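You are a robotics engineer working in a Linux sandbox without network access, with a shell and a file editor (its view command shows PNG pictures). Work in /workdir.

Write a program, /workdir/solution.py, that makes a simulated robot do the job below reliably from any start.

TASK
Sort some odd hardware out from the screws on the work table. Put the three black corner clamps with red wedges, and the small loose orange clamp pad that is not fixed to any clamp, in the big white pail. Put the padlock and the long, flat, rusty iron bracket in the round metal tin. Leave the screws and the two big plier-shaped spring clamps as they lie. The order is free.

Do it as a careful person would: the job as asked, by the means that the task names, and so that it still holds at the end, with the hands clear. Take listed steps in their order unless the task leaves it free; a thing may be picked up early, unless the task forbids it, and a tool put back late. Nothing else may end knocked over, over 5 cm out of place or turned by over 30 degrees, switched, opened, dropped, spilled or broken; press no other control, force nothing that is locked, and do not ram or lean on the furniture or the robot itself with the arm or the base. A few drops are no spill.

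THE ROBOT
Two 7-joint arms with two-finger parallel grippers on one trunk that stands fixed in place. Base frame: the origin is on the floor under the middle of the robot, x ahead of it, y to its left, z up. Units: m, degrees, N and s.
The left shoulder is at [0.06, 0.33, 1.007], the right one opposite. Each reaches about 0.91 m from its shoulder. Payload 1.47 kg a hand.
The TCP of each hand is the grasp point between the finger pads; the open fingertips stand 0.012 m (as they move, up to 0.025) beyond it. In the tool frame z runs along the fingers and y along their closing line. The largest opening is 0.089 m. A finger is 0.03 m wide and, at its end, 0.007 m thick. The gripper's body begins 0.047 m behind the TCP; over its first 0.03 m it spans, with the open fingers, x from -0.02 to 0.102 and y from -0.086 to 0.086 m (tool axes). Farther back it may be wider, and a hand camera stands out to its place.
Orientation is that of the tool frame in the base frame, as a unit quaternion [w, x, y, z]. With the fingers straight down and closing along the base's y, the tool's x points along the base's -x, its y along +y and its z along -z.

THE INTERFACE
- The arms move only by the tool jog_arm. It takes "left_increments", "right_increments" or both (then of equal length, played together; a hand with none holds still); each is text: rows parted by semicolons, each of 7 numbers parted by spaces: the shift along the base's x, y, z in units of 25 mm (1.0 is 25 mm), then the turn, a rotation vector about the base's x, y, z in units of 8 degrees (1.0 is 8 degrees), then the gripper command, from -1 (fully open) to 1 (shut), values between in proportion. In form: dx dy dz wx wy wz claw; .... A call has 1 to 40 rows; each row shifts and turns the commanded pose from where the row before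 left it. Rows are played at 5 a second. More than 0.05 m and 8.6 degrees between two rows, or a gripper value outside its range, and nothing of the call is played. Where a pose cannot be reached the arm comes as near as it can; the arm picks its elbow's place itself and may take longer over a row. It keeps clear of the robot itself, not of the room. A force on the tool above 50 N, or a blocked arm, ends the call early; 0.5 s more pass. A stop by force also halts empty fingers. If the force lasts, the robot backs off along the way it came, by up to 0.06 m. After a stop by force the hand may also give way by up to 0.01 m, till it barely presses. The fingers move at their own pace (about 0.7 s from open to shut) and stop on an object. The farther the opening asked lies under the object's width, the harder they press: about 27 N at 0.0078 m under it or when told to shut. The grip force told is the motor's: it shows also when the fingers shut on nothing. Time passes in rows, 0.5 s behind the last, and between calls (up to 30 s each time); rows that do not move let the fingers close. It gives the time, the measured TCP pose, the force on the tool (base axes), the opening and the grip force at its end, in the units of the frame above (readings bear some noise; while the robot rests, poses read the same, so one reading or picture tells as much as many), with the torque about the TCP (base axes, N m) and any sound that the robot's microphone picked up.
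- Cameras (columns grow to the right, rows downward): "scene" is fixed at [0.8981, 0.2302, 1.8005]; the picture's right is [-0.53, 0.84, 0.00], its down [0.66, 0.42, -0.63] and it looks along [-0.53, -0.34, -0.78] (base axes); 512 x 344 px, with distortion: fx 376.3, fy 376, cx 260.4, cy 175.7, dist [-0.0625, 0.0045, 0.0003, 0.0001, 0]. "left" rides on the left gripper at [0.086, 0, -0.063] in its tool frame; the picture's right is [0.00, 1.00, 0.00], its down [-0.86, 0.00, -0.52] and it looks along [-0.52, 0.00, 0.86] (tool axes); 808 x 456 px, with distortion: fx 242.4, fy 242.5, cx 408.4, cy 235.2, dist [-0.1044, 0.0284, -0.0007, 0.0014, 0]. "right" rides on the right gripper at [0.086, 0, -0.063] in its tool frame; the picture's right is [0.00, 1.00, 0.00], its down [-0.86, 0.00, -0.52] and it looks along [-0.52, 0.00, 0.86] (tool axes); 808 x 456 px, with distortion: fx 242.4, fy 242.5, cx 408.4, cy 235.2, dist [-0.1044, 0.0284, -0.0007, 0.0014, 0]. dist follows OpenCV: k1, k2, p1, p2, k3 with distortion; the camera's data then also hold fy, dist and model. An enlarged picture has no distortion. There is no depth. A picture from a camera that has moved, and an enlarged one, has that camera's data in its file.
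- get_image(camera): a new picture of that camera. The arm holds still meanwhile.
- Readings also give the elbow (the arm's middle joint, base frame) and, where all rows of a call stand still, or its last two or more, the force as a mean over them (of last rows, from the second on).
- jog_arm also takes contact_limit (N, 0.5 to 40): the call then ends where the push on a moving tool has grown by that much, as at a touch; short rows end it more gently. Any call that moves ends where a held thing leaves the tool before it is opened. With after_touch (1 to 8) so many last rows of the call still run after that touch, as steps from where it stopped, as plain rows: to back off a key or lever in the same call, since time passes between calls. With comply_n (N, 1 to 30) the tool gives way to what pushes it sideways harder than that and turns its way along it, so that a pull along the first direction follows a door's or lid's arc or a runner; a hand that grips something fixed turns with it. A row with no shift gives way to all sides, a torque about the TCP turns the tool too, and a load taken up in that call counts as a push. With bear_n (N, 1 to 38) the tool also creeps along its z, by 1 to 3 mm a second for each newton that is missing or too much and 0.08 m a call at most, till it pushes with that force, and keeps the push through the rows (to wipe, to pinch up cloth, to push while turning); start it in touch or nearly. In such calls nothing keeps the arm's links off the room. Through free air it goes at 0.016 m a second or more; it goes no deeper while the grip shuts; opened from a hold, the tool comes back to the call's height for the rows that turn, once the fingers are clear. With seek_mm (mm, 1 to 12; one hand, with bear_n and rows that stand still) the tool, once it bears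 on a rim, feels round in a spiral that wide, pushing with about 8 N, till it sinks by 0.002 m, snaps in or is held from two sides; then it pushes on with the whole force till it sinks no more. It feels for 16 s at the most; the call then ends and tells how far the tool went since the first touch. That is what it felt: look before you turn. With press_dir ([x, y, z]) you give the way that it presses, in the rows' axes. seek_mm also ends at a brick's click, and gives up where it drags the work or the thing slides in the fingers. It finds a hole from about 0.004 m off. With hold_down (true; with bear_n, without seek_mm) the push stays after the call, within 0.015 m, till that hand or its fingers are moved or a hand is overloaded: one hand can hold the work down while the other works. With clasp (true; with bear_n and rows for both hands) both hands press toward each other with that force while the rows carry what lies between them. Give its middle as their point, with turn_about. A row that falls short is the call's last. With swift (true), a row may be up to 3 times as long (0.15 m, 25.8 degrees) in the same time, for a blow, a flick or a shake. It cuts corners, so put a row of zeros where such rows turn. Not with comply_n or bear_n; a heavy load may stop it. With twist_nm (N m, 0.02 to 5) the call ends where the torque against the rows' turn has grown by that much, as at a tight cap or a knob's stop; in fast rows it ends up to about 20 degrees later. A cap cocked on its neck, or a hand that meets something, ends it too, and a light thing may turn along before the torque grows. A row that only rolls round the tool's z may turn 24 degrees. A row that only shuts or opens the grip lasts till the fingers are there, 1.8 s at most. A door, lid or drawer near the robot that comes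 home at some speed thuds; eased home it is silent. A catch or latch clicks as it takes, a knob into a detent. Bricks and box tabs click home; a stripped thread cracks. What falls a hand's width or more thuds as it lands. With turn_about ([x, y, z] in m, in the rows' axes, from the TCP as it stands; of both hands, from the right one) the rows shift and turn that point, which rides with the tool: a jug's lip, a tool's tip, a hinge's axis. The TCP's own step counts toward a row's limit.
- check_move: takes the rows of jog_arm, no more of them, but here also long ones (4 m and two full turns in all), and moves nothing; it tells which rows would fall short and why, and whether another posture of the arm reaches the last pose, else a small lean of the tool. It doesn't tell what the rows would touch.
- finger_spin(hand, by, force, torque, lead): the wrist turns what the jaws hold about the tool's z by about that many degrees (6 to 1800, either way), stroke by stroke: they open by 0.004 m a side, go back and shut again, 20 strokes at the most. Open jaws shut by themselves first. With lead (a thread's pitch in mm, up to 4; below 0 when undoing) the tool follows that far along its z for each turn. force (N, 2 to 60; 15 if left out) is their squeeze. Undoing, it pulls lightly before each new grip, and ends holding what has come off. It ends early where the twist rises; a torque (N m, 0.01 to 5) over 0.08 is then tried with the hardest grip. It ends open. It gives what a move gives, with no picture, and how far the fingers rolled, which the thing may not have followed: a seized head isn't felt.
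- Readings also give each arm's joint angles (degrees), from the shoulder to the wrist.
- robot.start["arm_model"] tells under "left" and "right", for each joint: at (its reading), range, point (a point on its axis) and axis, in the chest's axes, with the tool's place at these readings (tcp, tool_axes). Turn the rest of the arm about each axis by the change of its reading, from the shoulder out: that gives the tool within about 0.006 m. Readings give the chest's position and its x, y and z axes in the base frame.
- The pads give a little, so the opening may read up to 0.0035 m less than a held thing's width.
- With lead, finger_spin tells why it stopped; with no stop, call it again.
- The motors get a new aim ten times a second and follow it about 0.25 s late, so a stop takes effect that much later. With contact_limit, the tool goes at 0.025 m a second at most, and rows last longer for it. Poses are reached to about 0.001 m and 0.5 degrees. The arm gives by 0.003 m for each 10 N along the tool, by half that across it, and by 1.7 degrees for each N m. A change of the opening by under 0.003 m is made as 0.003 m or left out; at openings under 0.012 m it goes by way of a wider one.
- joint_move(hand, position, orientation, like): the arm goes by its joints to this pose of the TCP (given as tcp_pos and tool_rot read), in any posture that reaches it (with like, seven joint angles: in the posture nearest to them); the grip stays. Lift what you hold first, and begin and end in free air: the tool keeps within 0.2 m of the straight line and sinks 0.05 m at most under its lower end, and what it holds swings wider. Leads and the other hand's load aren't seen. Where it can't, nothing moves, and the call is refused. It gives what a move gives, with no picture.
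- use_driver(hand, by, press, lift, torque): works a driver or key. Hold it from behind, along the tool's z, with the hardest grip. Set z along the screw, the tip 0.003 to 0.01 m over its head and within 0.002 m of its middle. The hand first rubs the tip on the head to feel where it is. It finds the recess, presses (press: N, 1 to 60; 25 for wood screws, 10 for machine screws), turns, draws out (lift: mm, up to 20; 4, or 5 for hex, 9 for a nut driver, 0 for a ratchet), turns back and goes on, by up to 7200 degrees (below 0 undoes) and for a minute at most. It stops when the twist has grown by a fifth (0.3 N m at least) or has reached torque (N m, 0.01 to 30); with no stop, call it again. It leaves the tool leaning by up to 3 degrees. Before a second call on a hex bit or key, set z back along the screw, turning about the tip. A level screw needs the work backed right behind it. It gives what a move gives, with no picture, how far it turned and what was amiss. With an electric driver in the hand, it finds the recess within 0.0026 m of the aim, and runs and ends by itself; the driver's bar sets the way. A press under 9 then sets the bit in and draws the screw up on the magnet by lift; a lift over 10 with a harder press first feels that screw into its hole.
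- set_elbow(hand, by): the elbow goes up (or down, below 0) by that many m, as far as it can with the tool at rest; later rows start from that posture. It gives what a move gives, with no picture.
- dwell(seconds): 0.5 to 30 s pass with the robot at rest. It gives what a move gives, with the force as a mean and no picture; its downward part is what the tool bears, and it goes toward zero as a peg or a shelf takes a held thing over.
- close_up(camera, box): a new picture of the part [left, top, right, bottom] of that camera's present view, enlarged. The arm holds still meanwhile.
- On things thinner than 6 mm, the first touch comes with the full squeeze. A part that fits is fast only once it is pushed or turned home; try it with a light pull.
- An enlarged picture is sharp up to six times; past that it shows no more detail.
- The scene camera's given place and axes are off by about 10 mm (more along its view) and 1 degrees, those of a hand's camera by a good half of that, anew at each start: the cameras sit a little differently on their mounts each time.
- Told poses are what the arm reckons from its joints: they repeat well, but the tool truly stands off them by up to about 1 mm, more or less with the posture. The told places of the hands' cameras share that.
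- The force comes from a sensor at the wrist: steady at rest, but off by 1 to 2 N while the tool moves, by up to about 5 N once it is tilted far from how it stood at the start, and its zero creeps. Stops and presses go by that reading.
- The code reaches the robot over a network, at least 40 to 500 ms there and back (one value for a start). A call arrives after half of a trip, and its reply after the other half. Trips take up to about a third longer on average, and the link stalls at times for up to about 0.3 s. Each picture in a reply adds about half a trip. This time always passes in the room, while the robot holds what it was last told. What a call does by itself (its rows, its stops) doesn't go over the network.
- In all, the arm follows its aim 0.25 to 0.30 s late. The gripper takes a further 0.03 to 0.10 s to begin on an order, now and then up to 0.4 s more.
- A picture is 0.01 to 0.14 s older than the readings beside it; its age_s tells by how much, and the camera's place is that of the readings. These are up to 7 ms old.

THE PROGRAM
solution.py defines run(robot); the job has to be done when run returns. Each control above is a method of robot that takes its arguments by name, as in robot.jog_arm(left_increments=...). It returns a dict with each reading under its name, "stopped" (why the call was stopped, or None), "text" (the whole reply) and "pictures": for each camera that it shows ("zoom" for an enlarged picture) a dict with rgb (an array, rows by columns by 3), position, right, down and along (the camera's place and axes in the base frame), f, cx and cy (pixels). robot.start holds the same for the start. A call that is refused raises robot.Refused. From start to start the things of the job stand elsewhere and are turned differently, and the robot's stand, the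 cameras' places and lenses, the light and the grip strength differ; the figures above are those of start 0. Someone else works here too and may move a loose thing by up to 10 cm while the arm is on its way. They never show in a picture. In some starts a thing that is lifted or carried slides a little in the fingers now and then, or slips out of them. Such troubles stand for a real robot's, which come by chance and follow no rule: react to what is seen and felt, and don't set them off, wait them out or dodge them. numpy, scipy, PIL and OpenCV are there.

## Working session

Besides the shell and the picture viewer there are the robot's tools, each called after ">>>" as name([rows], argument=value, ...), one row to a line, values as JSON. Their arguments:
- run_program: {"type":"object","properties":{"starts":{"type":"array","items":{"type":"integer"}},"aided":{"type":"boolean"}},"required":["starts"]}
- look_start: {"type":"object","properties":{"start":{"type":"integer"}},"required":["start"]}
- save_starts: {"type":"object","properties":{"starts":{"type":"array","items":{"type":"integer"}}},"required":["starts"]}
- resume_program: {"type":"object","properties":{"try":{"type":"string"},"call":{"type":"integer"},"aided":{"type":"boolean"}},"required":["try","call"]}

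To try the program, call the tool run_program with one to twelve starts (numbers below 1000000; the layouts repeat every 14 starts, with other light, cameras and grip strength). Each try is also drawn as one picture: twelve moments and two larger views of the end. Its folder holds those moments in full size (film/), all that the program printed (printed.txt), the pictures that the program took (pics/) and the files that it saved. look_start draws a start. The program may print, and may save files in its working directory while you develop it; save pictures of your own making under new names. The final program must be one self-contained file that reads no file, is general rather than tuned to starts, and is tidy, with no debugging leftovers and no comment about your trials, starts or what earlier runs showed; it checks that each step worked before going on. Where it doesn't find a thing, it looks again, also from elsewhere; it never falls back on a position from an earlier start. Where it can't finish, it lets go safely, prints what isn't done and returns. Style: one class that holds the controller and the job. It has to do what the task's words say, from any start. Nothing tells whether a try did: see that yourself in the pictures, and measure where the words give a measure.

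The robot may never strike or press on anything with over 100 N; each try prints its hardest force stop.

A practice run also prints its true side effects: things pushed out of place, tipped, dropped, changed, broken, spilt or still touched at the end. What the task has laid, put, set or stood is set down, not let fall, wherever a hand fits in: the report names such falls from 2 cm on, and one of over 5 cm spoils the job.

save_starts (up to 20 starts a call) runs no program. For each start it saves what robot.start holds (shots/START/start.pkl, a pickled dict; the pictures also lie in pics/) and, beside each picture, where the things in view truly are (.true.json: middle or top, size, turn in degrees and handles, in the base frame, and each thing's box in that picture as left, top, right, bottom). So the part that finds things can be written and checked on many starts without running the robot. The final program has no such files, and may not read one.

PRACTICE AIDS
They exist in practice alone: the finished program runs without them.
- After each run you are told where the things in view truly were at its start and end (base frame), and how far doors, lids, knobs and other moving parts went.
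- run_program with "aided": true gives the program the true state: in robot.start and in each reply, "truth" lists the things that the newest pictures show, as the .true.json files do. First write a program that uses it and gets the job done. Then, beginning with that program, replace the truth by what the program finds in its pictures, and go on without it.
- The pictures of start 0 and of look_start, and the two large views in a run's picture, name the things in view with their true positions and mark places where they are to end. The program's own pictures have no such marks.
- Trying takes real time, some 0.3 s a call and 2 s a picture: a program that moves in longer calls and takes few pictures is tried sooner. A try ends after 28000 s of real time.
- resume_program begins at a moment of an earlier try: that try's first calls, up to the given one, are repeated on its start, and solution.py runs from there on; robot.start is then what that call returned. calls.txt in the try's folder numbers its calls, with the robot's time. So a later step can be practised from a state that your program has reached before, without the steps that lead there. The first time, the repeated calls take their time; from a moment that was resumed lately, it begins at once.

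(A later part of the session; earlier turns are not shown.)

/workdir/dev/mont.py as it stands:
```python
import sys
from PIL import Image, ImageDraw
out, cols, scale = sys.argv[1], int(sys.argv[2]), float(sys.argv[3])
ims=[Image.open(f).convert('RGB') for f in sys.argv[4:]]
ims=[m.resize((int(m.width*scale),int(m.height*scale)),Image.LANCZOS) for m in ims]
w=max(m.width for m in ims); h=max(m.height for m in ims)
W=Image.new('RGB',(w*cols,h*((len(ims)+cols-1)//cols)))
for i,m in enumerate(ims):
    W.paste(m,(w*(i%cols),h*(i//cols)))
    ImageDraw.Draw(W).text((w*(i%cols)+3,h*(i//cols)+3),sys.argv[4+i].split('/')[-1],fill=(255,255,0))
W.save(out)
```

View /workdir/pics/a.png

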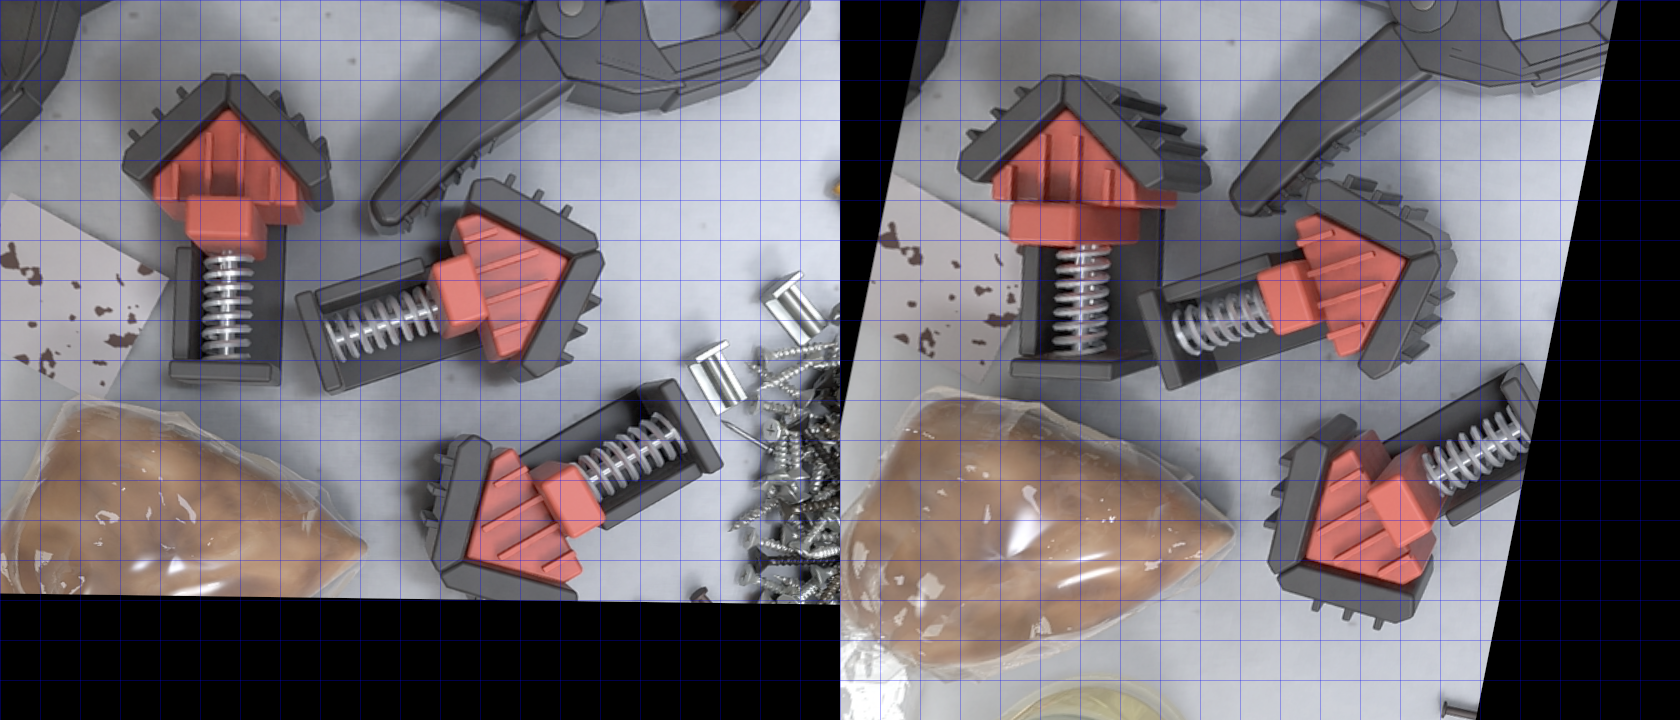

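>>> run_program(starts=[0], aided=true)

```text
start 0: the program crashed; ended at 72 s after 52 calls; force stops 0; side effects: iron strip is still touched; picture: runs/007_start0/film.png
truly, at the start (base frame, m): padlock middle [0.694, -0.325, 0.809], turned -35.0 degrees; sorting tin middle [0.467, -0.17, 0.829], turned -90.0 degrees; corner clamp middle [0.627, -0.195, 0.817], turned 178.0 degrees; white pail middle [0.482, 0.14, 0.9], turned -90.0 degrees; corner clamp middle [0.644, -0.138, 0.817], turned 108.0 degrees; corner clamp middle [0.694, -0.109, 0.817], turned -60.0 degrees; orange clamp pad middle [0.45, -0.335, 0.807], turned -92.0 degrees; rusty iron bracket middle [0.513, -0.029, 0.806], turned -168.0 degrees
truly, at the end (base frame, m): padlock middle [0.694, -0.325, 0.809], turned -35.0 degrees; sorting tin middle [0.467, -0.17, 0.829], turned -90.0 degrees; corner clamp middle [0.627, -0.195, 0.817], turned 178.0 degrees; white pail middle [0.482, 0.14, 0.9], turned -90.0 degrees; corner clamp middle [0.644, -0.138, 0.817], turned 108.0 degrees; corner clamp middle [0.694, -0.109, 0.817], turned -60.0 degrees; orange clamp pad middle [0.45, -0.335, 0.807], turned -92.0 degrees; rusty iron bracket middle [0.537, -0.029, 0.886], turned -168.0 degrees; 2.5 x 12 mm zinc screw middle [0.608, -0.003, 0.802], turned -89.0 degrees; 50 mm yellow wall plug middle [0.627, -0.013, 0.804], turned -138.0 degrees; green plastic end cover middle [0.627, 0.03, 0.806], turned -125.0 degrees; white spacer middle [0.639, 0.01, 0.803], turned -145.0 degrees; 16 mm nail middle [0.644, -0.026, 0.801], turned -21.0 degrees; shelf peg middle [0.644, -0.043, 0.805], turned -140.0 degrees; clamp handle middle [0.585, -0.102, 0.81], turned to -0.0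 degrees (shut 0.0, open 46.0); shelf peg middle [0.663, -0.064, 0.805], turned -150.0 degrees
truly, parts that move: tuck tab turns from 5 (shut) to 100 (open) degrees: 68 at the start, 68 to 68 on the way, 68 at the end; tuck tab turns from 5 (shut) to 100 (open) degrees: 72 at the start, 72 to 72 on the way, 72 at the end; green door curtain turns from -1 (shut) to 80 (open) degrees: 0.7 at the start, 0.7 to 0.7 on the way, 0.7 at the end; clamp handle turns from 0 (shut) to 46 (open) degrees: -0 at the start, -0 to -0 on the way, -0 at the end; red clamp wedge slides from 0 (shut) to 20 (open) mm: -0 at the start, -0 to -0 on the way, -0 at the end; clamp handle turns from 0 (shut) to 46 (open) degrees: -0 at the start, -0 to -0 on the way, -0 at the end; clamp handle turns from 0 (shut) to 46 (open) degrees: -0 at the start, -0 to -0 on the way, -0 at the end
z': [0.8, 0.812]}]
48.8 grip [ 0.5133 -0.0354  0.844 ] 14 [ 0. -0.] err [ 0.1  0.  -0.1] 0.2  [0.0, 0.0, 0.0] 0.03 0.0 [  44   22  -12  110    6   49 -165] 
49.8  [ 0.5169 -0.032   0.8665] 14 [ 0. -0.] err [-0.2  0.2 -0.7] 0.3  [0.0, -0.4, -0.1] 0.03 0.0 [  44   21  -12  108    5   52 -165] 
===== plate 0 {'name': 'rusty iron bracket', 'centre': [0.541, -0.029, 0.806], 'size': [0.111, 0.02, 0.012], 'yaw': -166.0, 'tilt': 0, 'foot_top_z': [0.8, 0.812]}
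52.3  [ 0.5924 -0.01    1.0787] 14 [ 0. -0.] err [ 0.1 -0.   0.5] 0.2  [0.1, -0.3, -0.3] 0.014 0.1 [  36   36  -10   49    6   96 -165] 
60.5  [ 0.5924 -0.01    1.0787] -260 [ 0. -0.] err [ 0.2 -0.4  0.5] 0.6  [-0.3, -0.3, -0.1] 0.014 0.0 [ 53  43 -51  47  33 101  99] 
62.7  [ 0.5924 -0.01    0.8687] -258 [ 0. -0.] err [ 0.4  0.6 -0.5] 0.3  [0.2, 0.2, 0.1] 0.014 0.1 [ 67  46 -51  83  37  68  88] 
66.2  [ 0.5924 -0.01    0.8287] -258 [ 0. -0.] err [0.3 0.6 0.6] 0.2  [0.0, -0.2, 0.0] 0.014 0.0 [ 66  49 -49  85  39  64  87] 
67.7 grip [ 0.5927 -0.0094  0.8293] -258 [ 0. -0.] err [ 0.   0.  -0.1] 0.2  [-0.1, -0.2, 0.0] 0.002 23.5 [ 66  49 -49  85  40  64  87] 
69.7  [ 0.5927 -0.0094  0.8692] -258 [ 0. -0.] err [-0.4 -0.5  0.5] 0.5  [-0.2, 0.0, -0.8] 0.002 23.4 [ 66  46 -50  83  36  68  89] 
[{'name': 'rusty iron bracket', 'centre': [0.54, -0.028, 0.846], 'size': [0.111, 0.02, 0.012], 'yaw': -168.0, 'tilt': 1, 'foot_top_z': [0.84, 0.853]}]
71.7  [ 0.5927 -0.0094  0.9092] -258 [-10.  39.] err [  0.   -0.1 -19.5] 19.6  [0.1, -1.5, -0.6] 0.002 23.0 [ 37  68 -38  25  38 112 100] 
[{'name': 'rusty iron bracket', 'centre': [0.537, -0.029, 0.886], 'size': [0.111, 0.02, 0.012], 'yaw': -168.0, 'tilt': 19, 'foot_top_z': [0.862, 0.91]}]
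Traceback (most recent call last):
  File "solution.py", line 81, in run
    b.go(g + [0, 0, 0.04], tilt=(0, 0))
    ~~~~^^^^^^^^^^^^^^^^^^^^^^^^^^^^^^^
  File "solution.py", line 33, in go
    s.st = s.r.jog_arm(right_increments=';'.join(rows[i:i + 40]), **kw)
           ~~~~~~~~~~~^^^^^^^^^^^^^^^^^^^^^^^^^^^^^^^^^^^^^^^^^^^^^^^^^
Refused: row 1 steps farther than a row can; nothing moved
```

```bash
cd /workdir; cat > dev/pr.sh <<'EOF'
sed -e 's/; the commanded pose now.*as the tool got//' -e 's/the force on the tool changed by as much as was asked/TOUCH/' -e "s/'size': \[[^]]*\], //g" -e "s/'name': //g" runs/$1/printed.txt | grep -v '^t:' | cut -c1-${2:-170}
EOF
bash dev/pr.sh 007_start0 | head -52; python3 dev/mont.py pics/a.png 3 0.66 $(ls runs/007_start0/pics/*zoom.png | head -12)
```

```text
6.5  [ 0.45 -0.1   1.1 ] -10 [ 0. -0.] err [ 1.1 -0.2  0. ] 0.2  [0.0, 0.2, -0.4] 0.0887 0.0 [  52   -5  -21  100   -2   84 -138] 
===== strip 2 {'rusty iron bracket', 'centre': [0.513, -0.029, 0.806], 'yaw': -168.0, 'tilt': 0, 'foot_top_z': [0.8, 0.812]}
8.9  [ 0.4837 -0.0352  0.8647] 12 [ 0. -0.] err [-0.2 -0.6  0.7] 0.2  [0.1, -0.1, 0.1] 0.0295 0.0 [  53   16  -19  115    7   50 -162] 
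10.1  [ 0.4837 -0.0352  0.8267] 12 [ 0. -0.] err [-0.3  0.2  0. ] 0.2  [0.0, 0.3, 0.2] 0.0295 0.2 [  52   20  -18  116    9   45 -163] 
bear [ 0.4833 -0.0349  0.8254] [-0.8, -0.8, 2.8] chest axes: [[1.0, 0.0, 0.0001], [0.0, 1.0, 0.0], [-0.0001, 0.0, 1.0]] 11.8
shut [ 0.4836 -0.0348  0.8268] [0.5, 0.6, 2.4] 0.0 14.4
15.5  [ 0.4836 -0.0348  0.8668] 12 [ 0. -0.] err [  0.2  -0.3 -23.5] 0.1 stopped in row 3 (right hand): the held thing left the tool; the commanded pose is now the measur
[{'rusty iron bracket', 'centre': [0.543, -0.023, 0.806], 'yaw': -167.0, 'tilt': 0, 'foot_top_z': [0.8, 0.812]}]
16.8 grip [ 0.4838 -0.0351  0.8433] 12 [ 0. -0.] err [ 0.1 -0.1  0.3] 0.1  [0.1, -0.2, 0.2] 0.03 0.1 [  52   18  -18  116    8   47 -163] 
17.8  [ 0.4836 -0.0348  0.8668] 12 [ 0. -0.] err [-0.1 -0.8 -0.2] 0.1  [-0.4, 0.4, 0.3] 0.03 0.0 [  52   16  -18  115    6   50 -162] 
===== strip 5 {'rusty iron bracket', 'centre': [0.543, -0.023, 0.806], 'yaw': -167.0, 'tilt': 0, 'foot_top_z': [0.8, 0.812]}
19.1  [ 0.5138 -0.0297  0.8647] 13 [ 0. -0.] err [-0.3  0.8  0.4] 0.4  [0.3, -0.4, -0.3] 0.03 0.1 [  49   21  -17  108    7   52 -164] 
20.3  [ 0.5138 -0.0297  0.8267] 13 [ 0. -0.] err [ 0.2 -0.4 -0.3] 0.1  [-0.2, 0.0, -0.1] 0.03 0.1 [  48   25  -16  110    9   47 -166] 
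bear [ 0.5144 -0.0296  0.8255] [-2.8, -2.0, 5.8] chest axes: [[1.0, 0.0, 0.0002], [0.0, 1.0, 0.0], [-0.0002, 0.0, 1.0]] 22.1
shut [ 0.5151 -0.0292  0.8269] [-0.1, -0.1, 5.7] 0.0 24.8
25.9  [ 0.5151 -0.0292  0.8669] 13 [ 0. -0.] err [ -1.3  -0.7 -27.1] 0.5 stopped in row 3 (right hand): the held thing left the tool; the commanded pose is now the measur
[{'rusty iron bracket', 'centre': [0.543, -0.025, 0.806], 'yaw': -166.0, 'tilt': 0, 'foot_top_z': [0.8, 0.812]}]
27.7 grip [ 0.5138 -0.0299  0.8398] 13 [ 0. -0.] err [ 0.   0.1 -0.1] 0.4  [0.0, -0.1, -0.2] 0.03 0.1 [  48   24  -16  109    8   49 -165] 
28.7  [ 0.5151 -0.0292  0.8669] 13 [ 0. -0.] err [-0.2  0.  -0.4] 0.3  [0.3, 0.0, -0.5] 0.03 0.1 [  48   21  -16  108    7   52 -164] 
===== strip 10 {'rusty iron bracket', 'centre': [0.543, -0.025, 0.806], 'yaw': -166.0, 'tilt': 0, 'foot_top_z': [0.8, 0.812]}
30.0  [ 0.5139 -0.0323  0.8647] 14 [ 0. -0.] err [0.6 0.4 0.9] 0.3  [0.0, -0.3, -0.1] 0.03 0.1 [  47   21  -15  108    7   52 -166] 
31.2  [ 0.5139 -0.0323  0.8267] 14 [ 0. -0.] err [-0.1 -1.1 -0.5] 0.2  [-0.3, 0.3, 0.5] 0.03 0.1 [  46   24  -14  110    8   46 -166] 
bear [ 0.5139 -0.0332  0.8254] [-4.3, -2.7, 9.5] chest axes: [[1.0, 0.0, 0.0003], [0.0, 1.0, 0.0001], [-0.0003, -0.0001, 1.0]] 32.9
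shut [ 0.5162 -0.0322  0.8268] [0.5, -1.0, 9.9] 0.0 35.7
36.9  [ 0.5162 -0.0322  0.8668] 14 [ 0. -0.] err [ -2.7  -0.8 -26.4] 0.4 stopped in row 4 (right hand): the held thing left the tool; the commanded pose is now the measur
[{'rusty iron bracket', 'centre': [0.543, -0.027, 0.806], 'yaw': -166.0, 'tilt': 0, 'foot_top_z': [0.8, 0.812]}]
38.2 grip [ 0.5135 -0.033   0.8404] 14 [ 0. -0.] err [ 0.2  0.1 -0.1] 0.5  [-0.1, -0.2, 0.0] 0.03 0.0 [  46   23  -14  109    7   49 -165] 
39.2  [ 0.5162 -0.0322  0.8668] 14 [ 0. -0.] err [-0.4 -0.1 -0.1] 0.4  [0.0, -0.3, -0.4] 0.03 0.1 [  46   21  -14  108    6   52 -165] 
===== strip 18 {'rusty iron bracket', 'centre': [0.543, -0.027, 0.806], 'yaw': -166.0, 'tilt': 0, 'foot_top_z': [0.8, 0.812]}
40.5  [ 0.5139 -0.0343  0.8647] 14 [ 0. -0.] err [0.3 0.6 0. ] 0.4  [-0.4, -0.1, 0.1] 0.03 0.0 [  46   20  -14  109    6   52 -165] 
41.7  [ 0.5139 -0.0343  0.8267] 14 [ 0. -0.] err [-0.4  0.3  0. ] 0.4  [0.2, 0.1, 0.2] 0.03 0.0 [  45   24  -13  110    7   47 -166] 
bear [ 0.5134 -0.0334  0.8253] [-8.3, -3.6, 19.2] chest axes: [[1.0, 0.0, 0.0005], [0.0, 1.0, 0.0001], [-0.0005, -0.0001, 1.0]] 43.5
shut [ 0.5169 -0.032   0.8265] [-3.1, -0.2, 17.7] 0.0 46.0
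47.5  [ 0.5169 -0.032   0.8665] 14 [ 0. -0.] err [ -3.6  -3.4 -22.5] 0.7 stopped in row 5 (right hand): the held thing left the tool; the commanded pose is now the measur
[{'rusty iron bracket', 'centre': [0.541, -0.029, 0.806], 'yaw': -166.0, 'tilt': 0, 'foot_top_z': [0.8, 0.812]}]
48.8 grip [ 0.5133 -0.0354  0.844 ] 14 [ 0. -0.] err [ 0.1  0.  -0.1] 0.2  [0.0, 0.0, 0.0] 0.03 0.0 [  44   22  -12  110    6   49 -165] 
49.8  [ 0.5169 -0.032   0.8665] 14 [ 0. -0.] err [-0.2  0.2 -0.7] 0.3  [0.0, -0.4, -0.1] 0.03 0.0 [  44   21  -12  108    5   52 -165] 
===== plate 0 {'rusty iron bracket', 'centre': [0.541, -0.029, 0.806], 'yaw': -166.0, 'tilt': 0, 'foot_top_z': [0.8, 0.812]}
52.3  [ 0.5924 -0.01    1.0787] 14 [ 0. -0.] err [ 0.1 -0.   0.5] 0.2  [0.1, -0.3, -0.3] 0.014 0.1 [  36   36  -10   49    6   96 -165] 
60.5  [ 0.5924 -0.01    1.0787] -260 [ 0. -0.] err [ 0.2 -0.4  0.5] 0.6  [-0.3, -0.3, -0.1] 0.014 0.0 [ 53  43 -51  47  33 101  99] 
62.7  [ 0.5924 -0.01    0.8687] -258 [ 0. -0.] err [ 0.4  0.6 -0.5] 0.3  [0.2, 0.2, 0.1] 0.014 0.1 [ 67  46 -51  83  37  68  88] 
66.2  [ 0.5924 -0.01    0.8287] -258 [ 0. -0.] err [0.3 0.6 0.6] 0.2  [0.0, -0.2, 0.0] 0.014 0.0 [ 66  49 -49  85  39  64  87] 
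67.7 grip [ 0.5927 -0.0094  0.8293] -258 [ 0. -0.] err [ 0.   0.  -0.1] 0.2  [-0.1, -0.2, 0.0] 0.002 23.5 [ 66  49 -49  85  40  64  87] 
69.7  [ 0.5927 -0.0094  0.8692] -258 [ 0. -0.] err [-0.4 -0.5  0.5] 0.5  [-0.2, 0.0, -0.8] 0.002 23.4 [ 66  46 -50  83  36  68  89] 
[{'rusty iron bracket', 'centre': [0.54, -0.028, 0.846], 'yaw': -168.0, 'tilt': 1, 'foot_top_z': [0.84, 0.853]}]
71.7  [ 0.5927 -0.0094  0.9092] -258 [-10.  39.] err [  0.   -0.1 -19.5] 19.6  [0.1, -1.5, -0.6] 0.002 23.0 [ 37  68 -38  25  38 112 100] 
[{'rusty iron bracket', 'centre': [0.537, -0.029, 0.886], 'yaw': -168.0, 'tilt': 19, 'foot_top_z': [0.862, 0.91]}]
Traceback (most recent call last):
```

View /workdir/pics/a.png

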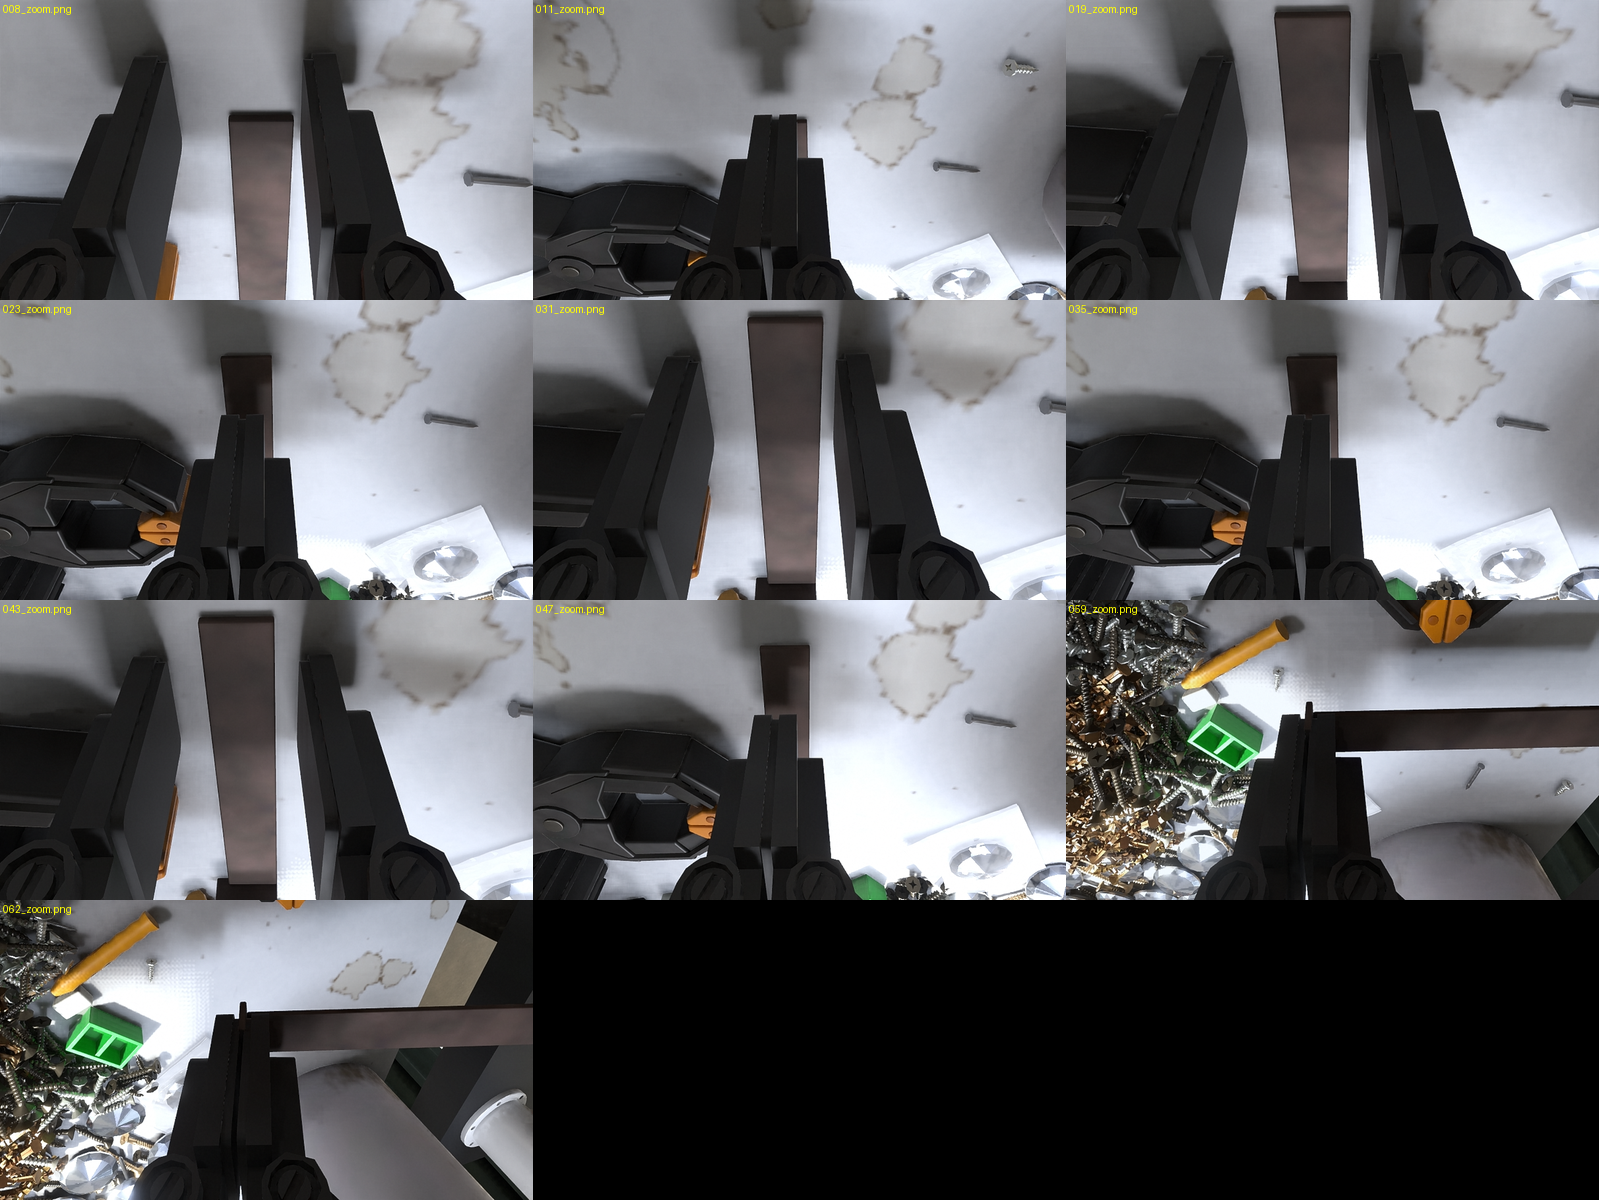

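```bash
cd /workdir; cat > dev/aided.py <<'EOF'
import pickle, time
import numpy as np
from scipy.spatial.transform import Rotation as Rot
DOWN = Rot.from_quat([0, 1, 0, 0]); SH = np.array([0.06, -0.33, 1.007]); T = 0.8; CAM = np.array([0.086, 0, -0.063])
def rot_of(q): return Rot.from_quat([q[1], q[2], q[3], q[0]])
def rot(yaw, lean=(0, 0)):
    return Rot.from_rotvec([lean[1], -lean[0], 0], degrees=True) * Rot.from_euler('z', yaw, degrees=True) * DOWN
def tip(w): return 0.012 - 0.042 + np.sqrt(0.055 ** 2 - (0.0355 - (0.089 - w) / 2) ** 2)
def az(p): return np.degrees(np.arctan2(p[1] - SH[1], p[0] - SH[0]))
def u(a): return np.array([np.cos(np.radians(a)), np.sin(np.radians(a)), 0])
def reach(p, R):
    z = R.apply([0, 0, 1]); w = np.array(p) - 0.247 * z - SH
    along = w @ z; return np.hypot(along, np.linalg.norm(w - along * z) - 0.076)
def lean(p, base=(0, 0)):
    for a in np.arange(0, 50, 1.):
        t = base + a * u(az(p))[:2]
        if reach(p, rot(0, t)) < 0.635: return t
    return t
class B:
    def __init__(s, robot):
        s.r = robot; s.st = robot.start; s.claw = -1; s.log = []; s.yaw = 0; s.tilt = np.zeros(2); s.truth = robot.start['truth']; s.known = {}
    def pose(s, h='right'): return np.array(s.st[h + '_tcp_pos']), rot_of(s.st[h + '_tool_rot'])
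    def go(s, p, yaw=None, tilt=None, w=None, step=0.035, say='', **kw):
        p0, R0 = s.pose(); p = np.array(p, float)
        yaw = s.yaw if yaw is None else yaw; tilt = lean(p) if tilt is None else np.array(tilt, float)
        if w is not None: s.claw = float(np.clip(1 - 2 * w / 0.089, -1, 1))
        n = int(max(1, np.ceil(np.linalg.norm(p - p0) / step), np.ceil((abs(yaw - s.yaw) + np.linalg.norm(tilt - s.tilt)) / 7.5)))
        rows = []
        for k in range(1, n + 1):
            R = rot(s.yaw + (yaw - s.yaw) * k / n, s.tilt + (tilt - s.tilt) * k / n)
            rows.append(' '.join('%.5f' % v for v in [*((p - p0) / n / .025), *(np.degrees((R * R0.inv()).as_rotvec()) / 8), s.claw])); R0 = R
        for i in range(0, n, 40):
            s.st = s.r.jog_arm(right_increments=';'.join(rows[i:i + 40]), **kw)
            if s.st['stopped']: break
        p1, R1 = s.pose(); z = R1.apply([0, 0, 1])
        s.tilt = np.degrees(np.arccos(min(1, -z[2]))) * z[:2] / max(1e-9, np.hypot(*z[:2]))
        y = (rot(0, s.tilt).inv() * R1 * DOWN.inv()).as_rotvec(degrees=True)[2]; ref = s.yaw + (yaw - s.yaw) * (0.5 if s.st['stopped'] else 1)
        s.yaw = ref + (y - ref + 180) % 360 - 180
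        bad = s.st['stopped'] or np.linalg.norm(p1 - p) > 0.003 or 'heard' in s.st
        if say or bad: print(f"{s.st['t']:.1f} {say}", np.round(p, 4), round(yaw), np.round(tilt), 'err', np.round((p1 - p) * 1000, 1), round(np.degrees((R1 * R.inv()).magnitude()), 1), s.st['stopped'] or '', s.st['right_ft_force'], s.st['right_width'], np.round(s.st['right_joint angles']).astype(int), s.st.get('heard', ''))
        return s.st['stopped']
    def grip(s, w): return s.go(s.pose()[0], tilt=s.tilt, w=w, say='grip')
    def snap(s, box=None, tag='', cam='right'):
        r = s.r.get_image(camera=cam) if box is None else s.r.close_up(camera=cam, box=box)
        s.log.append((tag, cam, box, r, dict(s.st, pictures=None))); s.truth = r['truth']
        return r
    def zoom_at(s, P, size, tag=''):
        c = s.r.start['pictures']['right']
        p0, R0 = np.array(s.r.start['right_tcp_pos']), rot_of(s.r.start['right_tool_rot'])
        p, R = s.pose(); dR = R * R0.inv()
        pos = p + dR.apply(np.array(c['position']) - p0); Rc = dR.apply(np.array([c['right'], c['down'], c['along']]))
        q = Rc @ (np.array(P) - pos); x, y = q[:2] / q[2]; r2 = x * x + y * y; k = 1 + c['dist'][0] * r2 + c['dist'][1] * r2 * r2
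        a, v = c['cx'] + c['f'] * x * k, c['cy'] + c['f'] * y * k; h = size / 2 / q[2] * c['f']
        return s.snap([int(max(0, a - h)), int(max(0, v - h)), int(min(808, a + h)), int(min(456, v + h))], tag)
    def cam_go(s, c, rel, say=''):
        c = np.array(c, float); yaw = az(c) + rel; base = -15 * u(yaw)[:2]; p = c - rot(yaw, base).apply(CAM)
        t = lean(p, base); p = c - rot(yaw, t).apply(CAM); s.go(p, yaw, lean(p, t), say=say)
    def find(s, name): return [t for t in s.truth if t['name'] == name]
    def yaw_for(s, p, a, avoid):
        opts = [y for y in a + 180 * np.arange(-4, 4) if -160 < -180 + az(p) - y < 170]
        def room(y): return min(np.linalg.norm((np.array(p) - 0.09 * u(y) - q)[:2]) - r for q, r in avoid)
        return max(opts, key=room)
    def up(s):
        q = s.pose()[0]
        if q[2] < 1.085: s.go([q[0], q[1], 1.09])
        s.claw = -1
    def inspect(s, c, tag, n=3):
        s.up(); c = np.array([c[0], c[1], 1.18]); a = az(c)
        for d in [0.10 * u(a + 120), 0.10 * u(a - 120), np.zeros(3)][-n:]:
            s.cam_go(c + d, a - az(c + d) - 180); s.zoom_at([c[0], c[1], 0.81], 0.2, tag)
def run(robot):
    b = B(robot)
    p = b.pose('left')[0]; d = (np.array([0.25, 0.48, 1.30]) - p) / 14 / .025
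    robot.jog_arm(left_increments=';'.join(['%.4f %.4f %.4f 0 0 0.8 -1' % tuple(d)] * 14))
    pail = np.array(b.find('white pail')[0]['centre']); tin = np.array(b.find('sorting tin')[0]['centre'])
    avoid = [(pail, 0.075), (pail + [0.296, -0.34, 0], 0.035)]
    first = {n: [np.array(t['centre']) for t in b.find(n)] for n in ('orange clamp pad', 'padlock', 'rusty iron bracket', 'corner clamp')}
    for c, rel in [((0.48, -0.15, 1.27), -50), ((0.60, -0.08, 1.22), -115), ((0.52, 0.04, 1.28), -180), ((0.58, -0.27, 1.28), -180), ((0.66, -0.15, 1.20), -245), ((0.55, -0.22, 1.22), -310)]:
        b.cam_go(c, rel, 'survey'); b.snap([170, 0, 646, 268], 'survey')
    jobs = [(n, c, k) for n, l in first.items() for k, c in enumerate(sorted(l, key=lambda c: c[0]))]
    for name, c, k in jobs:
      for attempt in range(3):
        print('=====', name, attempt)
        b.inspect(c, name)
        l = [t for t in b.find(name) if np.linalg.norm((t['centre'] - pail)[:2]) > 0.07]
        if name == 'corner clamp' and attempt: l = [t for t in l if all(np.linalg.norm(t['centre'] - o[1]) > 0.01 for o in jobs if o[0] == name and o[2] > k)]
        if not l:
            b.cam_go((0.55, -0.12, 1.28), -180); b.snap([170, 0, 646, 268], 'search')
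            l = [t for t in b.find(name) if np.linalg.norm((t['centre'] - pail)[:2]) > 0.07]
            if name == 'corner clamp': l = [t for t in l if all(np.linalg.norm(t['centre'] - o[1]) > 0.01 for o in jobs if o[0] == name and o[2] > k)]
            if not l: print('NOT SEEN'); break
        t = min(l, key=lambda t: np.linalg.norm(t['centre'] - c))
        if np.linalg.norm(t['centre'] - c) > 0.004:
            print('ELSEWHERE', t, np.round(t['centre'] - c, 3)); b.inspect(t['centre'], name)
        c = np.array(t['centre']); a = t['yaw']
        if name == 'orange clamp pad': g, w0, w1, h = c, 0.012, 0.028, 0.002
        if name == 'padlock': g, w0, w1, h, a = c - 0.008 * u(a + 90), 0.037, 0.052, 0.005, a + 90
        if name == 'rusty iron bracket': g, w0, w1, h, a = c - 0.0545 * u(a) - 0.007 * u(a + 90), 0.002, 0.012, 0.004, a + 90
        if name == 'corner clamp' and k == 0: g, w0, w1, h = c + 0.012 * u(a), 0.052, 0.062, 0.018
        if name == 'corner clamp' and k == 1: g, w0, w1, h, a = c, 0.076, 0.087, 0.012, a + 90
        if name == 'corner clamp' and k == 2: g, w0, w1, h = c - 0.013 * u(a), 0.024, 0.034, 0.006
        g = np.array([g[0], g[1], T + h + tip(w0)])
        yaw = b.yaw_for(g, a, avoid); tl = lean(g); z = rot(yaw, tl).apply([0, 0, 1])
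        b.go([g[0], g[1], 1.09] - 0.03 * u(az(g)), yaw, w=w1)
        b.go(g - 0.06 * z, yaw); b.snap(tag='pre')
        t2 = min(b.find(name) or [t], key=lambda t: np.linalg.norm(t['centre'] - c))
        if np.linalg.norm(t2['centre'] - c) > 0.003: print('MOVED', t2); continue
        if b.go(g, yaw, tl, contact_limit=4, step=0.005, say='down'): b.go(g - 0.06 * z, yaw); continue
        b.grip(0); g = b.pose()[0]; w0 = b.st['right_width']
        def rel(tag):
            b.snap(tag=tag); p, R = b.pose()
            l = b.find(name)
            if l:
                t = min(l, key=lambda t: np.linalg.norm(t['centre'] - p))
                print(tag, np.round(R.inv().apply(t['centre'] - p) * 1000), round((t['yaw'] - b.yaw + 180) % 360 - 180), t['tilt'], b.st['right_width'])
        def held(): return b.st['right_width'] > 0.001
        if b.go(g + [0, 0, 0.075] - 0.01 * u(az(g)), yaw, step=0.015) or not held(): print('LOST lifting'); continue
        rel('lifted')
        if name in ('orange clamp pad', 'corner clamp'):
            st = np.array([pail[0] + 0.03, pail[1] - 0.17, 0.90]); y2 = -250. if yaw < -150 else -20.
            if b.go(st, y2, step=0.025) or not held(): print('LOST low'); continue
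            if b.go([st[0], st[1], 1.07], step=0.025) or not held(): print('LOST rising'); continue
            q = pail + (g - c) * [1, 1, 0] * 0
            if b.go([q[0], q[1], 1.07], step=0.025) or not held(): print('LOST high'); continue
            rel('overpail')
            b.go([q[0], q[1], 0.98], contact_limit=4, step=0.005)
            b.grip(w0 + 0.010); b.go([q[0], q[1], 1.06])
        elif name == 'padlock':
            q = np.array([tin[0], tin[1], 0.91]) - 0.004 * u(a)
            if b.go(q, step=0.025) or not held(): print('LOST low'); continue
            rel('overtin')
            b.go([q[0], q[1], 0.838], contact_limit=3, step=0.003, say='in')
            b.grip(w0 + 0.006); b.go(q)
        else:
            e = -u(t['yaw']); low = c - 0.0555 * e; low[2] = T
            side = min((az(tin) + 90, az(tin) - 90), key=lambda d: abs(-180 + az(tin) - (yaw + (d - t['yaw'] - 180 + 180) % 360 - 180)))
            turn = (side - t['yaw']) % 360 - 180; y2 = yaw + turn; e = u(side); tl2 = 40 * e[:2]
            R = rot(y2, tl2) * rot(yaw, tl).inv()
            q = np.array([tin[0], tin[1], T + 0.004]) - 0.026 * e + R.apply(g - low)
            if b.go([tin[0] + 0.03, tin[1], 0.93], yaw, step=0.025) or not held(): print('LOST low'); continue
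            if b.go(q + [0, 0, 0.08], y2, (0, 0), step=0.025) or b.go(q + [0, 0, 0.07], y2, tl2, say='tilted') or not held(): print('LOST turning'); continue
            rel('overtin')
            b.go(q - [0, 0, 0.004], y2, tl2, contact_limit=2, step=0.002, say='in')
            rel('intin')
            b.grip(w0 + 0.010); b.go(b.pose()[0] - 0.03 * rot(y2, tl2).apply([0, 0, 1]), y2, tl2); b.go(b.pose()[0] + [0, 0, 0.08], y2)
        break
    b.inspect(tin, 'endtin', 1); print([t for t in b.truth if t['name'] in ('padlock', 'rusty iron bracket')]); b.inspect(pail, 'endpail', 1)
    b.cam_go((0.55, -0.12, 1.28), -180); b.snap([170, 0, 646, 268], 'end')
    pickle.dump(b.log, open('log.pkl', 'wb'))
EOF
cp dev/aided.py solution.py; df -h /workdir | tail -1
```

```text
/dev/vda        252G  1.6G   80G   2% /
```

>>> run_program(starts=[0], aided=true)

```text
start 0: the program crashed; ended at 7 s after 4 calls; force stops 0; side effects: none; picture: runs/008_start0/film.png
truly, at the start (base frame, m): padlock middle [0.694, -0.325, 0.809], turned -35.0 degrees; sorting tin middle [0.467, -0.17, 0.829], turned -90.0 degrees; corner clamp middle [0.627, -0.195, 0.817], turned 178.0 degrees; white pail middle [0.482, 0.14, 0.9], turned -90.0 degrees; corner clamp middle [0.644, -0.138, 0.817], turned 108.0 degrees; corner clamp middle [0.694, -0.109, 0.817], turned -60.0 degrees; orange clamp pad middle [0.45, -0.335, 0.807], turned -92.0 degrees; rusty iron bracket middle [0.513, -0.029, 0.806], turned -168.0 degrees
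truly, at the end (base frame, m): padlock middle [0.694, -0.325, 0.809], turned -35.0 degrees; sorting tin middle [0.467, -0.17, 0.829], turned -90.0 degrees; corner clamp middle [0.627, -0.195, 0.817], turned 178.0 degrees; white pail middle [0.482, 0.14, 0.9], turned -90.0 degrees; corner clamp middle [0.644, -0.138, 0.817], turned 108.0 degrees; corner clamp middle [0.694, -0.109, 0.817], turned -60.0 degrees; orange clamp pad middle [0.45, -0.335, 0.807], turned -92.0 degrees; rusty iron bracket middle [0.513, -0.029, 0.806], turned -168.0 degrees; glass bottle middle [0.778, -0.2, 0.927], turned -90.0 degrees; red clamp wedge middle [0.616, -0.195, 0.82], slid to -0.0 (shut 0.0, open 0.02); spring clamp middle [0.57, -0.239, 0.811], turned -41.0 degrees; red clamp wedge middle [0.64, -0.128, 0.82], slid to -0.0 (shut 0.0, open 0.02); spring clamp middle [0.544, -0.11, 0.81], turned 102.0 degrees; clamp handle middle [0.585, -0.102, 0.81], turned to -0.0 degrees (shut 0.0, open 46.0); clamp handle middle [0.542, -0.271, 0.81], turned to -0.0 degrees (shut 0.0, open 46.0); red clamp wedge middle [0.699, -0.118, 0.82], slid to -0.0 (shut 0.0, open 0.02)
truly, parts that move: tuck tab turns from 5 (shut) to 100 (open) degrees: 68 at the start, 68 to 68 on the way, 68 at the end; tuck tab turns from 5 (shut) to 100 (open) degrees: 72 at the start, 72 to 72 on the way, 72 at the end; green door curtain turns from -1 (shut) to 80 (open) degrees: 0.7 at the start, 0.7 to 0.7 on the way, 0.7 at the end; red clamp wedge slides from 0 (shut) to 20 (open) mm: -0 at the start, -0 to -0 on the way, -0 at the end; clamp handle turns from 0 (shut) to 46 (open) degrees: -0 at the start, -0 to -0 on the way, -0 at the end; clamp handle turns from 0 (shut) to 46 (open) degrees: -0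 at the start, -0 to -0 on the way, -0 at the end
6.7 survey [ 0.5435 -0.1791  1.1895] -27 [-10.   8.] err [-0.  -0.4 -0.1] 0.2  [-0.2, -1.1, 0.1] 0.0887 [  31   26  -35   48   25  119 -145] 
Traceback (most recent call last):
  File "solution.py", line 79, in run
    b.cam_go(c, rel, 'survey'); b.snap([170, 0, 646, 268], 'survey')
    ~~~~~~~~^^^^^^^^^^^^^^^^^^
  File "solution.py", line 57, in cam_go
    t = lean(p, base); p = c - rot(yaw, t).apply(CAM); s.go(p, yaw, lean(p, t), say=say)
                                                       ~~~~^^^^^^^^^^^^^^^^^^^^^^^^^^^^^
  File "solution.py", line 33, in go
    s.st = s.r.jog_arm(right_increments=';'.join(rows[i:i + 40]), **kw)
           ~~~~~~~~~~~^^^^^^^^^^^^^^^^^^^^^^^^^^^^^^^^^^^^^^^^^^^^^^^^^
Refused: row 1 steps farther than a row can; nothing moved
```

```bash
cd /workdir; sed -i 's/y = (rot(0, s.tilt).inv() \* R1 \* DOWN.inv())/y = (DOWN * rot(0, s.tilt).inv() * R1 * DOWN.inv())/' dev/aided.py; cp dev/aided.py solution.py
```

```text
(no output)
```

>>> run_program(starts=[0], aided=true)

```text
start 0: the program ran to its end; ended at 268 s after 164 calls; force stops 0; side effects: corner clamp on the floor; small nail was pushed out of place; picture: runs/009_start0/film.png
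truly, at the start (base frame, m): padlock middle [0.694, -0.325, 0.809], turned -35.0 degrees; sorting tin middle [0.467, -0.17, 0.829], turned -90.0 degrees; corner clamp middle [0.627, -0.195, 0.817], turned 178.0 degrees; white pail middle [0.482, 0.14, 0.9], turned -90.0 degrees; corner clamp middle [0.644, -0.138, 0.817], turned 108.0 degrees; corner clamp middle [0.694, -0.109, 0.817], turned -60.0 degrees; orange clamp pad middle [0.45, -0.335, 0.807], turned -92.0 degrees; rusty iron bracket middle [0.513, -0.029, 0.806], turned -168.0 degrees
truly, at the end (base frame, m): padlock middle [0.471, -0.168, 0.812], turned -35.0 degrees; sorting tin middle [0.467, -0.173, 0.829], turned -90.0 degrees; corner clamp middle [-0.192, -0.486, 0.022], turned -23.0 degrees; white pail middle [0.474, 0.156, 0.9], turned -92.0 degrees; corner clamp middle [0.571, -0.167, 0.829], turned 22.0 degrees; corner clamp middle [0.445, -0.02, 0.822], turned 30.0 degrees; orange clamp pad middle [0.642, -0.084, 0.806], turned 175.0 degrees; rusty iron bracket middle [0.467, -0.165, 0.844], turned -52.0 degrees; red clamp wedge middle [0.581, -0.164, 0.828], slid to -0.0 (shut 0.0, open 0.02); spring clamp middle [0.545, -0.111, 0.81], turned 104.0 degrees; red clamp wedge middle [0.453, -0.012, 0.825], slid to -0.0 (shut 0.0, open 0.02); clamp handle middle [0.585, -0.101, 0.81], turned to -0.0 degrees (shut 0.0, open 46.0); spring clamp middle [0.569, -0.239, 0.811], turned -40.0 degrees; clamp handle middle [0.543, -0.271, 0.81], turned to -0.0 degrees (shut 0.0, open 46.0); glass bottle middle [0.778, -0.2, 0.927], turned -90.0 degrees; tuck tab middle [0.393, 0.525, 0.892], turned to 68.0 degrees (shut 5.0, open 100.0)
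truly, parts that move: tuck tab turns from 5 (shut) to 100 (open) degrees: 68 at the start, 68 to 68 on the way, 68 at the end; tuck tab turns from 5 (shut) to 100 (open) degrees: 72 at the start, 72 to 72 on the way, 72 at the end; green door curtain turns from -1 (shut) to 80 (open) degrees: 0.7 at the start, 0.7 to 0.7 on the way, 0.7 at the end; red clamp wedge slides from 0 (shut) to 20 (open) mm: -0 at the start, -0 to -0 on the way, -0 at the end; clamp handle turns from 0 (shut) to 46 (open) degrees: -0 at the start, -0 to -0 on the way, -0 at the end; clamp handle turns from 0 (shut) to 46 (open) degrees: -0 at the start, -0 to -0 on the way, -0 at the end; clamp handle turns from 0 (shut) to 46 (open) degrees: -0 at the start, -0 to -0 on the way, -0 at the end; tuck tab turns from 5 (shut) to 100 (open) degrees: 70 at the start, 68 to 70 on the way, 68 at the end
er clamp 0
193.0  [0.4988 0.0566 1.09  ] -250 [0. 0.] err [  0.   0. -21.] 1.1  [-0.2, 0.1, 0.0] 0.0615 [176 -49 -93  69 -51 101 138] 
207.9 down [ 0.644  -0.138   0.8287] -162 [0. 0.] err [-0.3  0.3  0.1] 0.3  [-0.1, -0.3, 0.0] 0.0887 [150 -79 -91  84 -79  90  36] 
210.1 grip [ 0.6437 -0.1377  0.8288] -162 [-0.  0.] err [-0.1  0.8  3.6] 0.3  [-0.4, 0.3, 4.4] 0.076 [150 -79 -91  84 -79  90  36] 
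212.0  [ 0.6341 -0.14    0.9074] -162 [0. 0.] err [-0.  -0.2 -3.7] 0.4  [-0.1, -0.3, -0.8] 0.076 [150 -74 -86  82 -74  97  35] 
lifted [-1.  2. 15.] -90 1 0.076
219.3  [0.482 0.14  1.07 ] -250 [1. 1.] err [ 16.7 -86.2   1.2] 0.4  [-0.6, -0.7, 0.1] 0.076 [175 -48 -95  69 -49 100 137] 
overpail [-1. -0. 15.] -91 1 0.076
220.8  [0.482 0.14  0.98 ] -250 [0. 0.] err [ 17.2 -84.2  88.2] 0.9  [-0.5, -0.3, -0.7] 0.076 [176 -48 -95  69 -49 100 137] 
222.0 grip [0.4992 0.0558 1.0682] -250 [1. 1.] err [0.  0.  0.1] 0.1  [-0.6, -0.3, -0.1] 0.086 [176 -48 -95  69 -49 100 137] thud
222.9  [0.482 0.14  1.06 ] -250 [0. 0.] err [ 16.6 -83.2   8.1] 0.9  [-0.3, 0.3, -0.2] 0.086 [176 -49 -93  69 -51 101 138] 
===== corner clamp 0
223.9  [0.4986 0.0568 1.09  ] -250 [0. 0.] err [ -0.2  -0.3 -20.7] 0.9  [-0.4, -0.1, -0.1] 0.086 [176 -50 -91  68 -52 102 138] 
242.6 down [ 0.6875 -0.0977  0.8309] -60 [0. 0.] err [ 0.3 -0.1  0.9] 0.4  [0.0, -0.4, 0.1] 0.0335 [164 -82 -89  64 -84  94 -72] 
243.8 grip [ 0.6878 -0.0978  0.8318] -60 [-0. -0.] err [0.  0.  0.1] 0.5  [0.3, -0.2, 0.6] 0.0208 [164 -83 -88  65 -85  94 -71] 
lifted [-13.  -1.  15.] 1 0 0.0208
252.3  [0.482 0.14  1.07 ] -20 [1. 1.] err [ 16.  -86.5   0.4] 0.6  [-0.2, -0.2, -1.0] 0.0208 [175 -51 -90  68 -53 102 -92] 
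overpail [-13.  -3.  15.] 1 1 0.0208
253.8  [0.482 0.14  0.98 ] -20 [0. 0.] err [ 15.8 -85.3  87.8] 0.8  [0.0, -0.3, -0.6] 0.0208 [175 -52 -89  68 -54 103 -90] 
255.0 grip [0.4978 0.0547 1.0678] -21 [0. 1.] err [ 1.   0.4 -0.1] 0.0  [0.0, 0.1, -0.3] 0.0307 [176 -52 -89  68 -54 103 -91] thud
256.0  [0.482 0.14  1.06 ] -21 [0. 0.] err [ 16.4 -84.4   7.7] 0.7  [0.1, 0.1, -0.5] 0.0307 [176 -50 -91  68 -52 102 -91] 
256.9  [0.4984 0.0556 1.09  ] -21 [0. 0.] err [  0.1   0.3 -21.6] 0.7  [0.2, 0.0, -0.4] 0.0307 [176 -50 -91  68 -52 102 -91] 
[{'name': 'padlock', 'centre': [0.471, -0.168, 0.812], 'size': [0.038, 0.062, 0.017], 'yaw': -35.0, 'tilt': 0, 'foot_top_z': [0.804, 0.821]}, {'name': 'rusty iron bracket', 'centre': [0.467, -0.165, 0.844], 'size': [0.111, 0.02, 0.012], 'yaw': -52.0, 'tilt': 31, 'foot_top_z': [0.81, 0.878]}]
```

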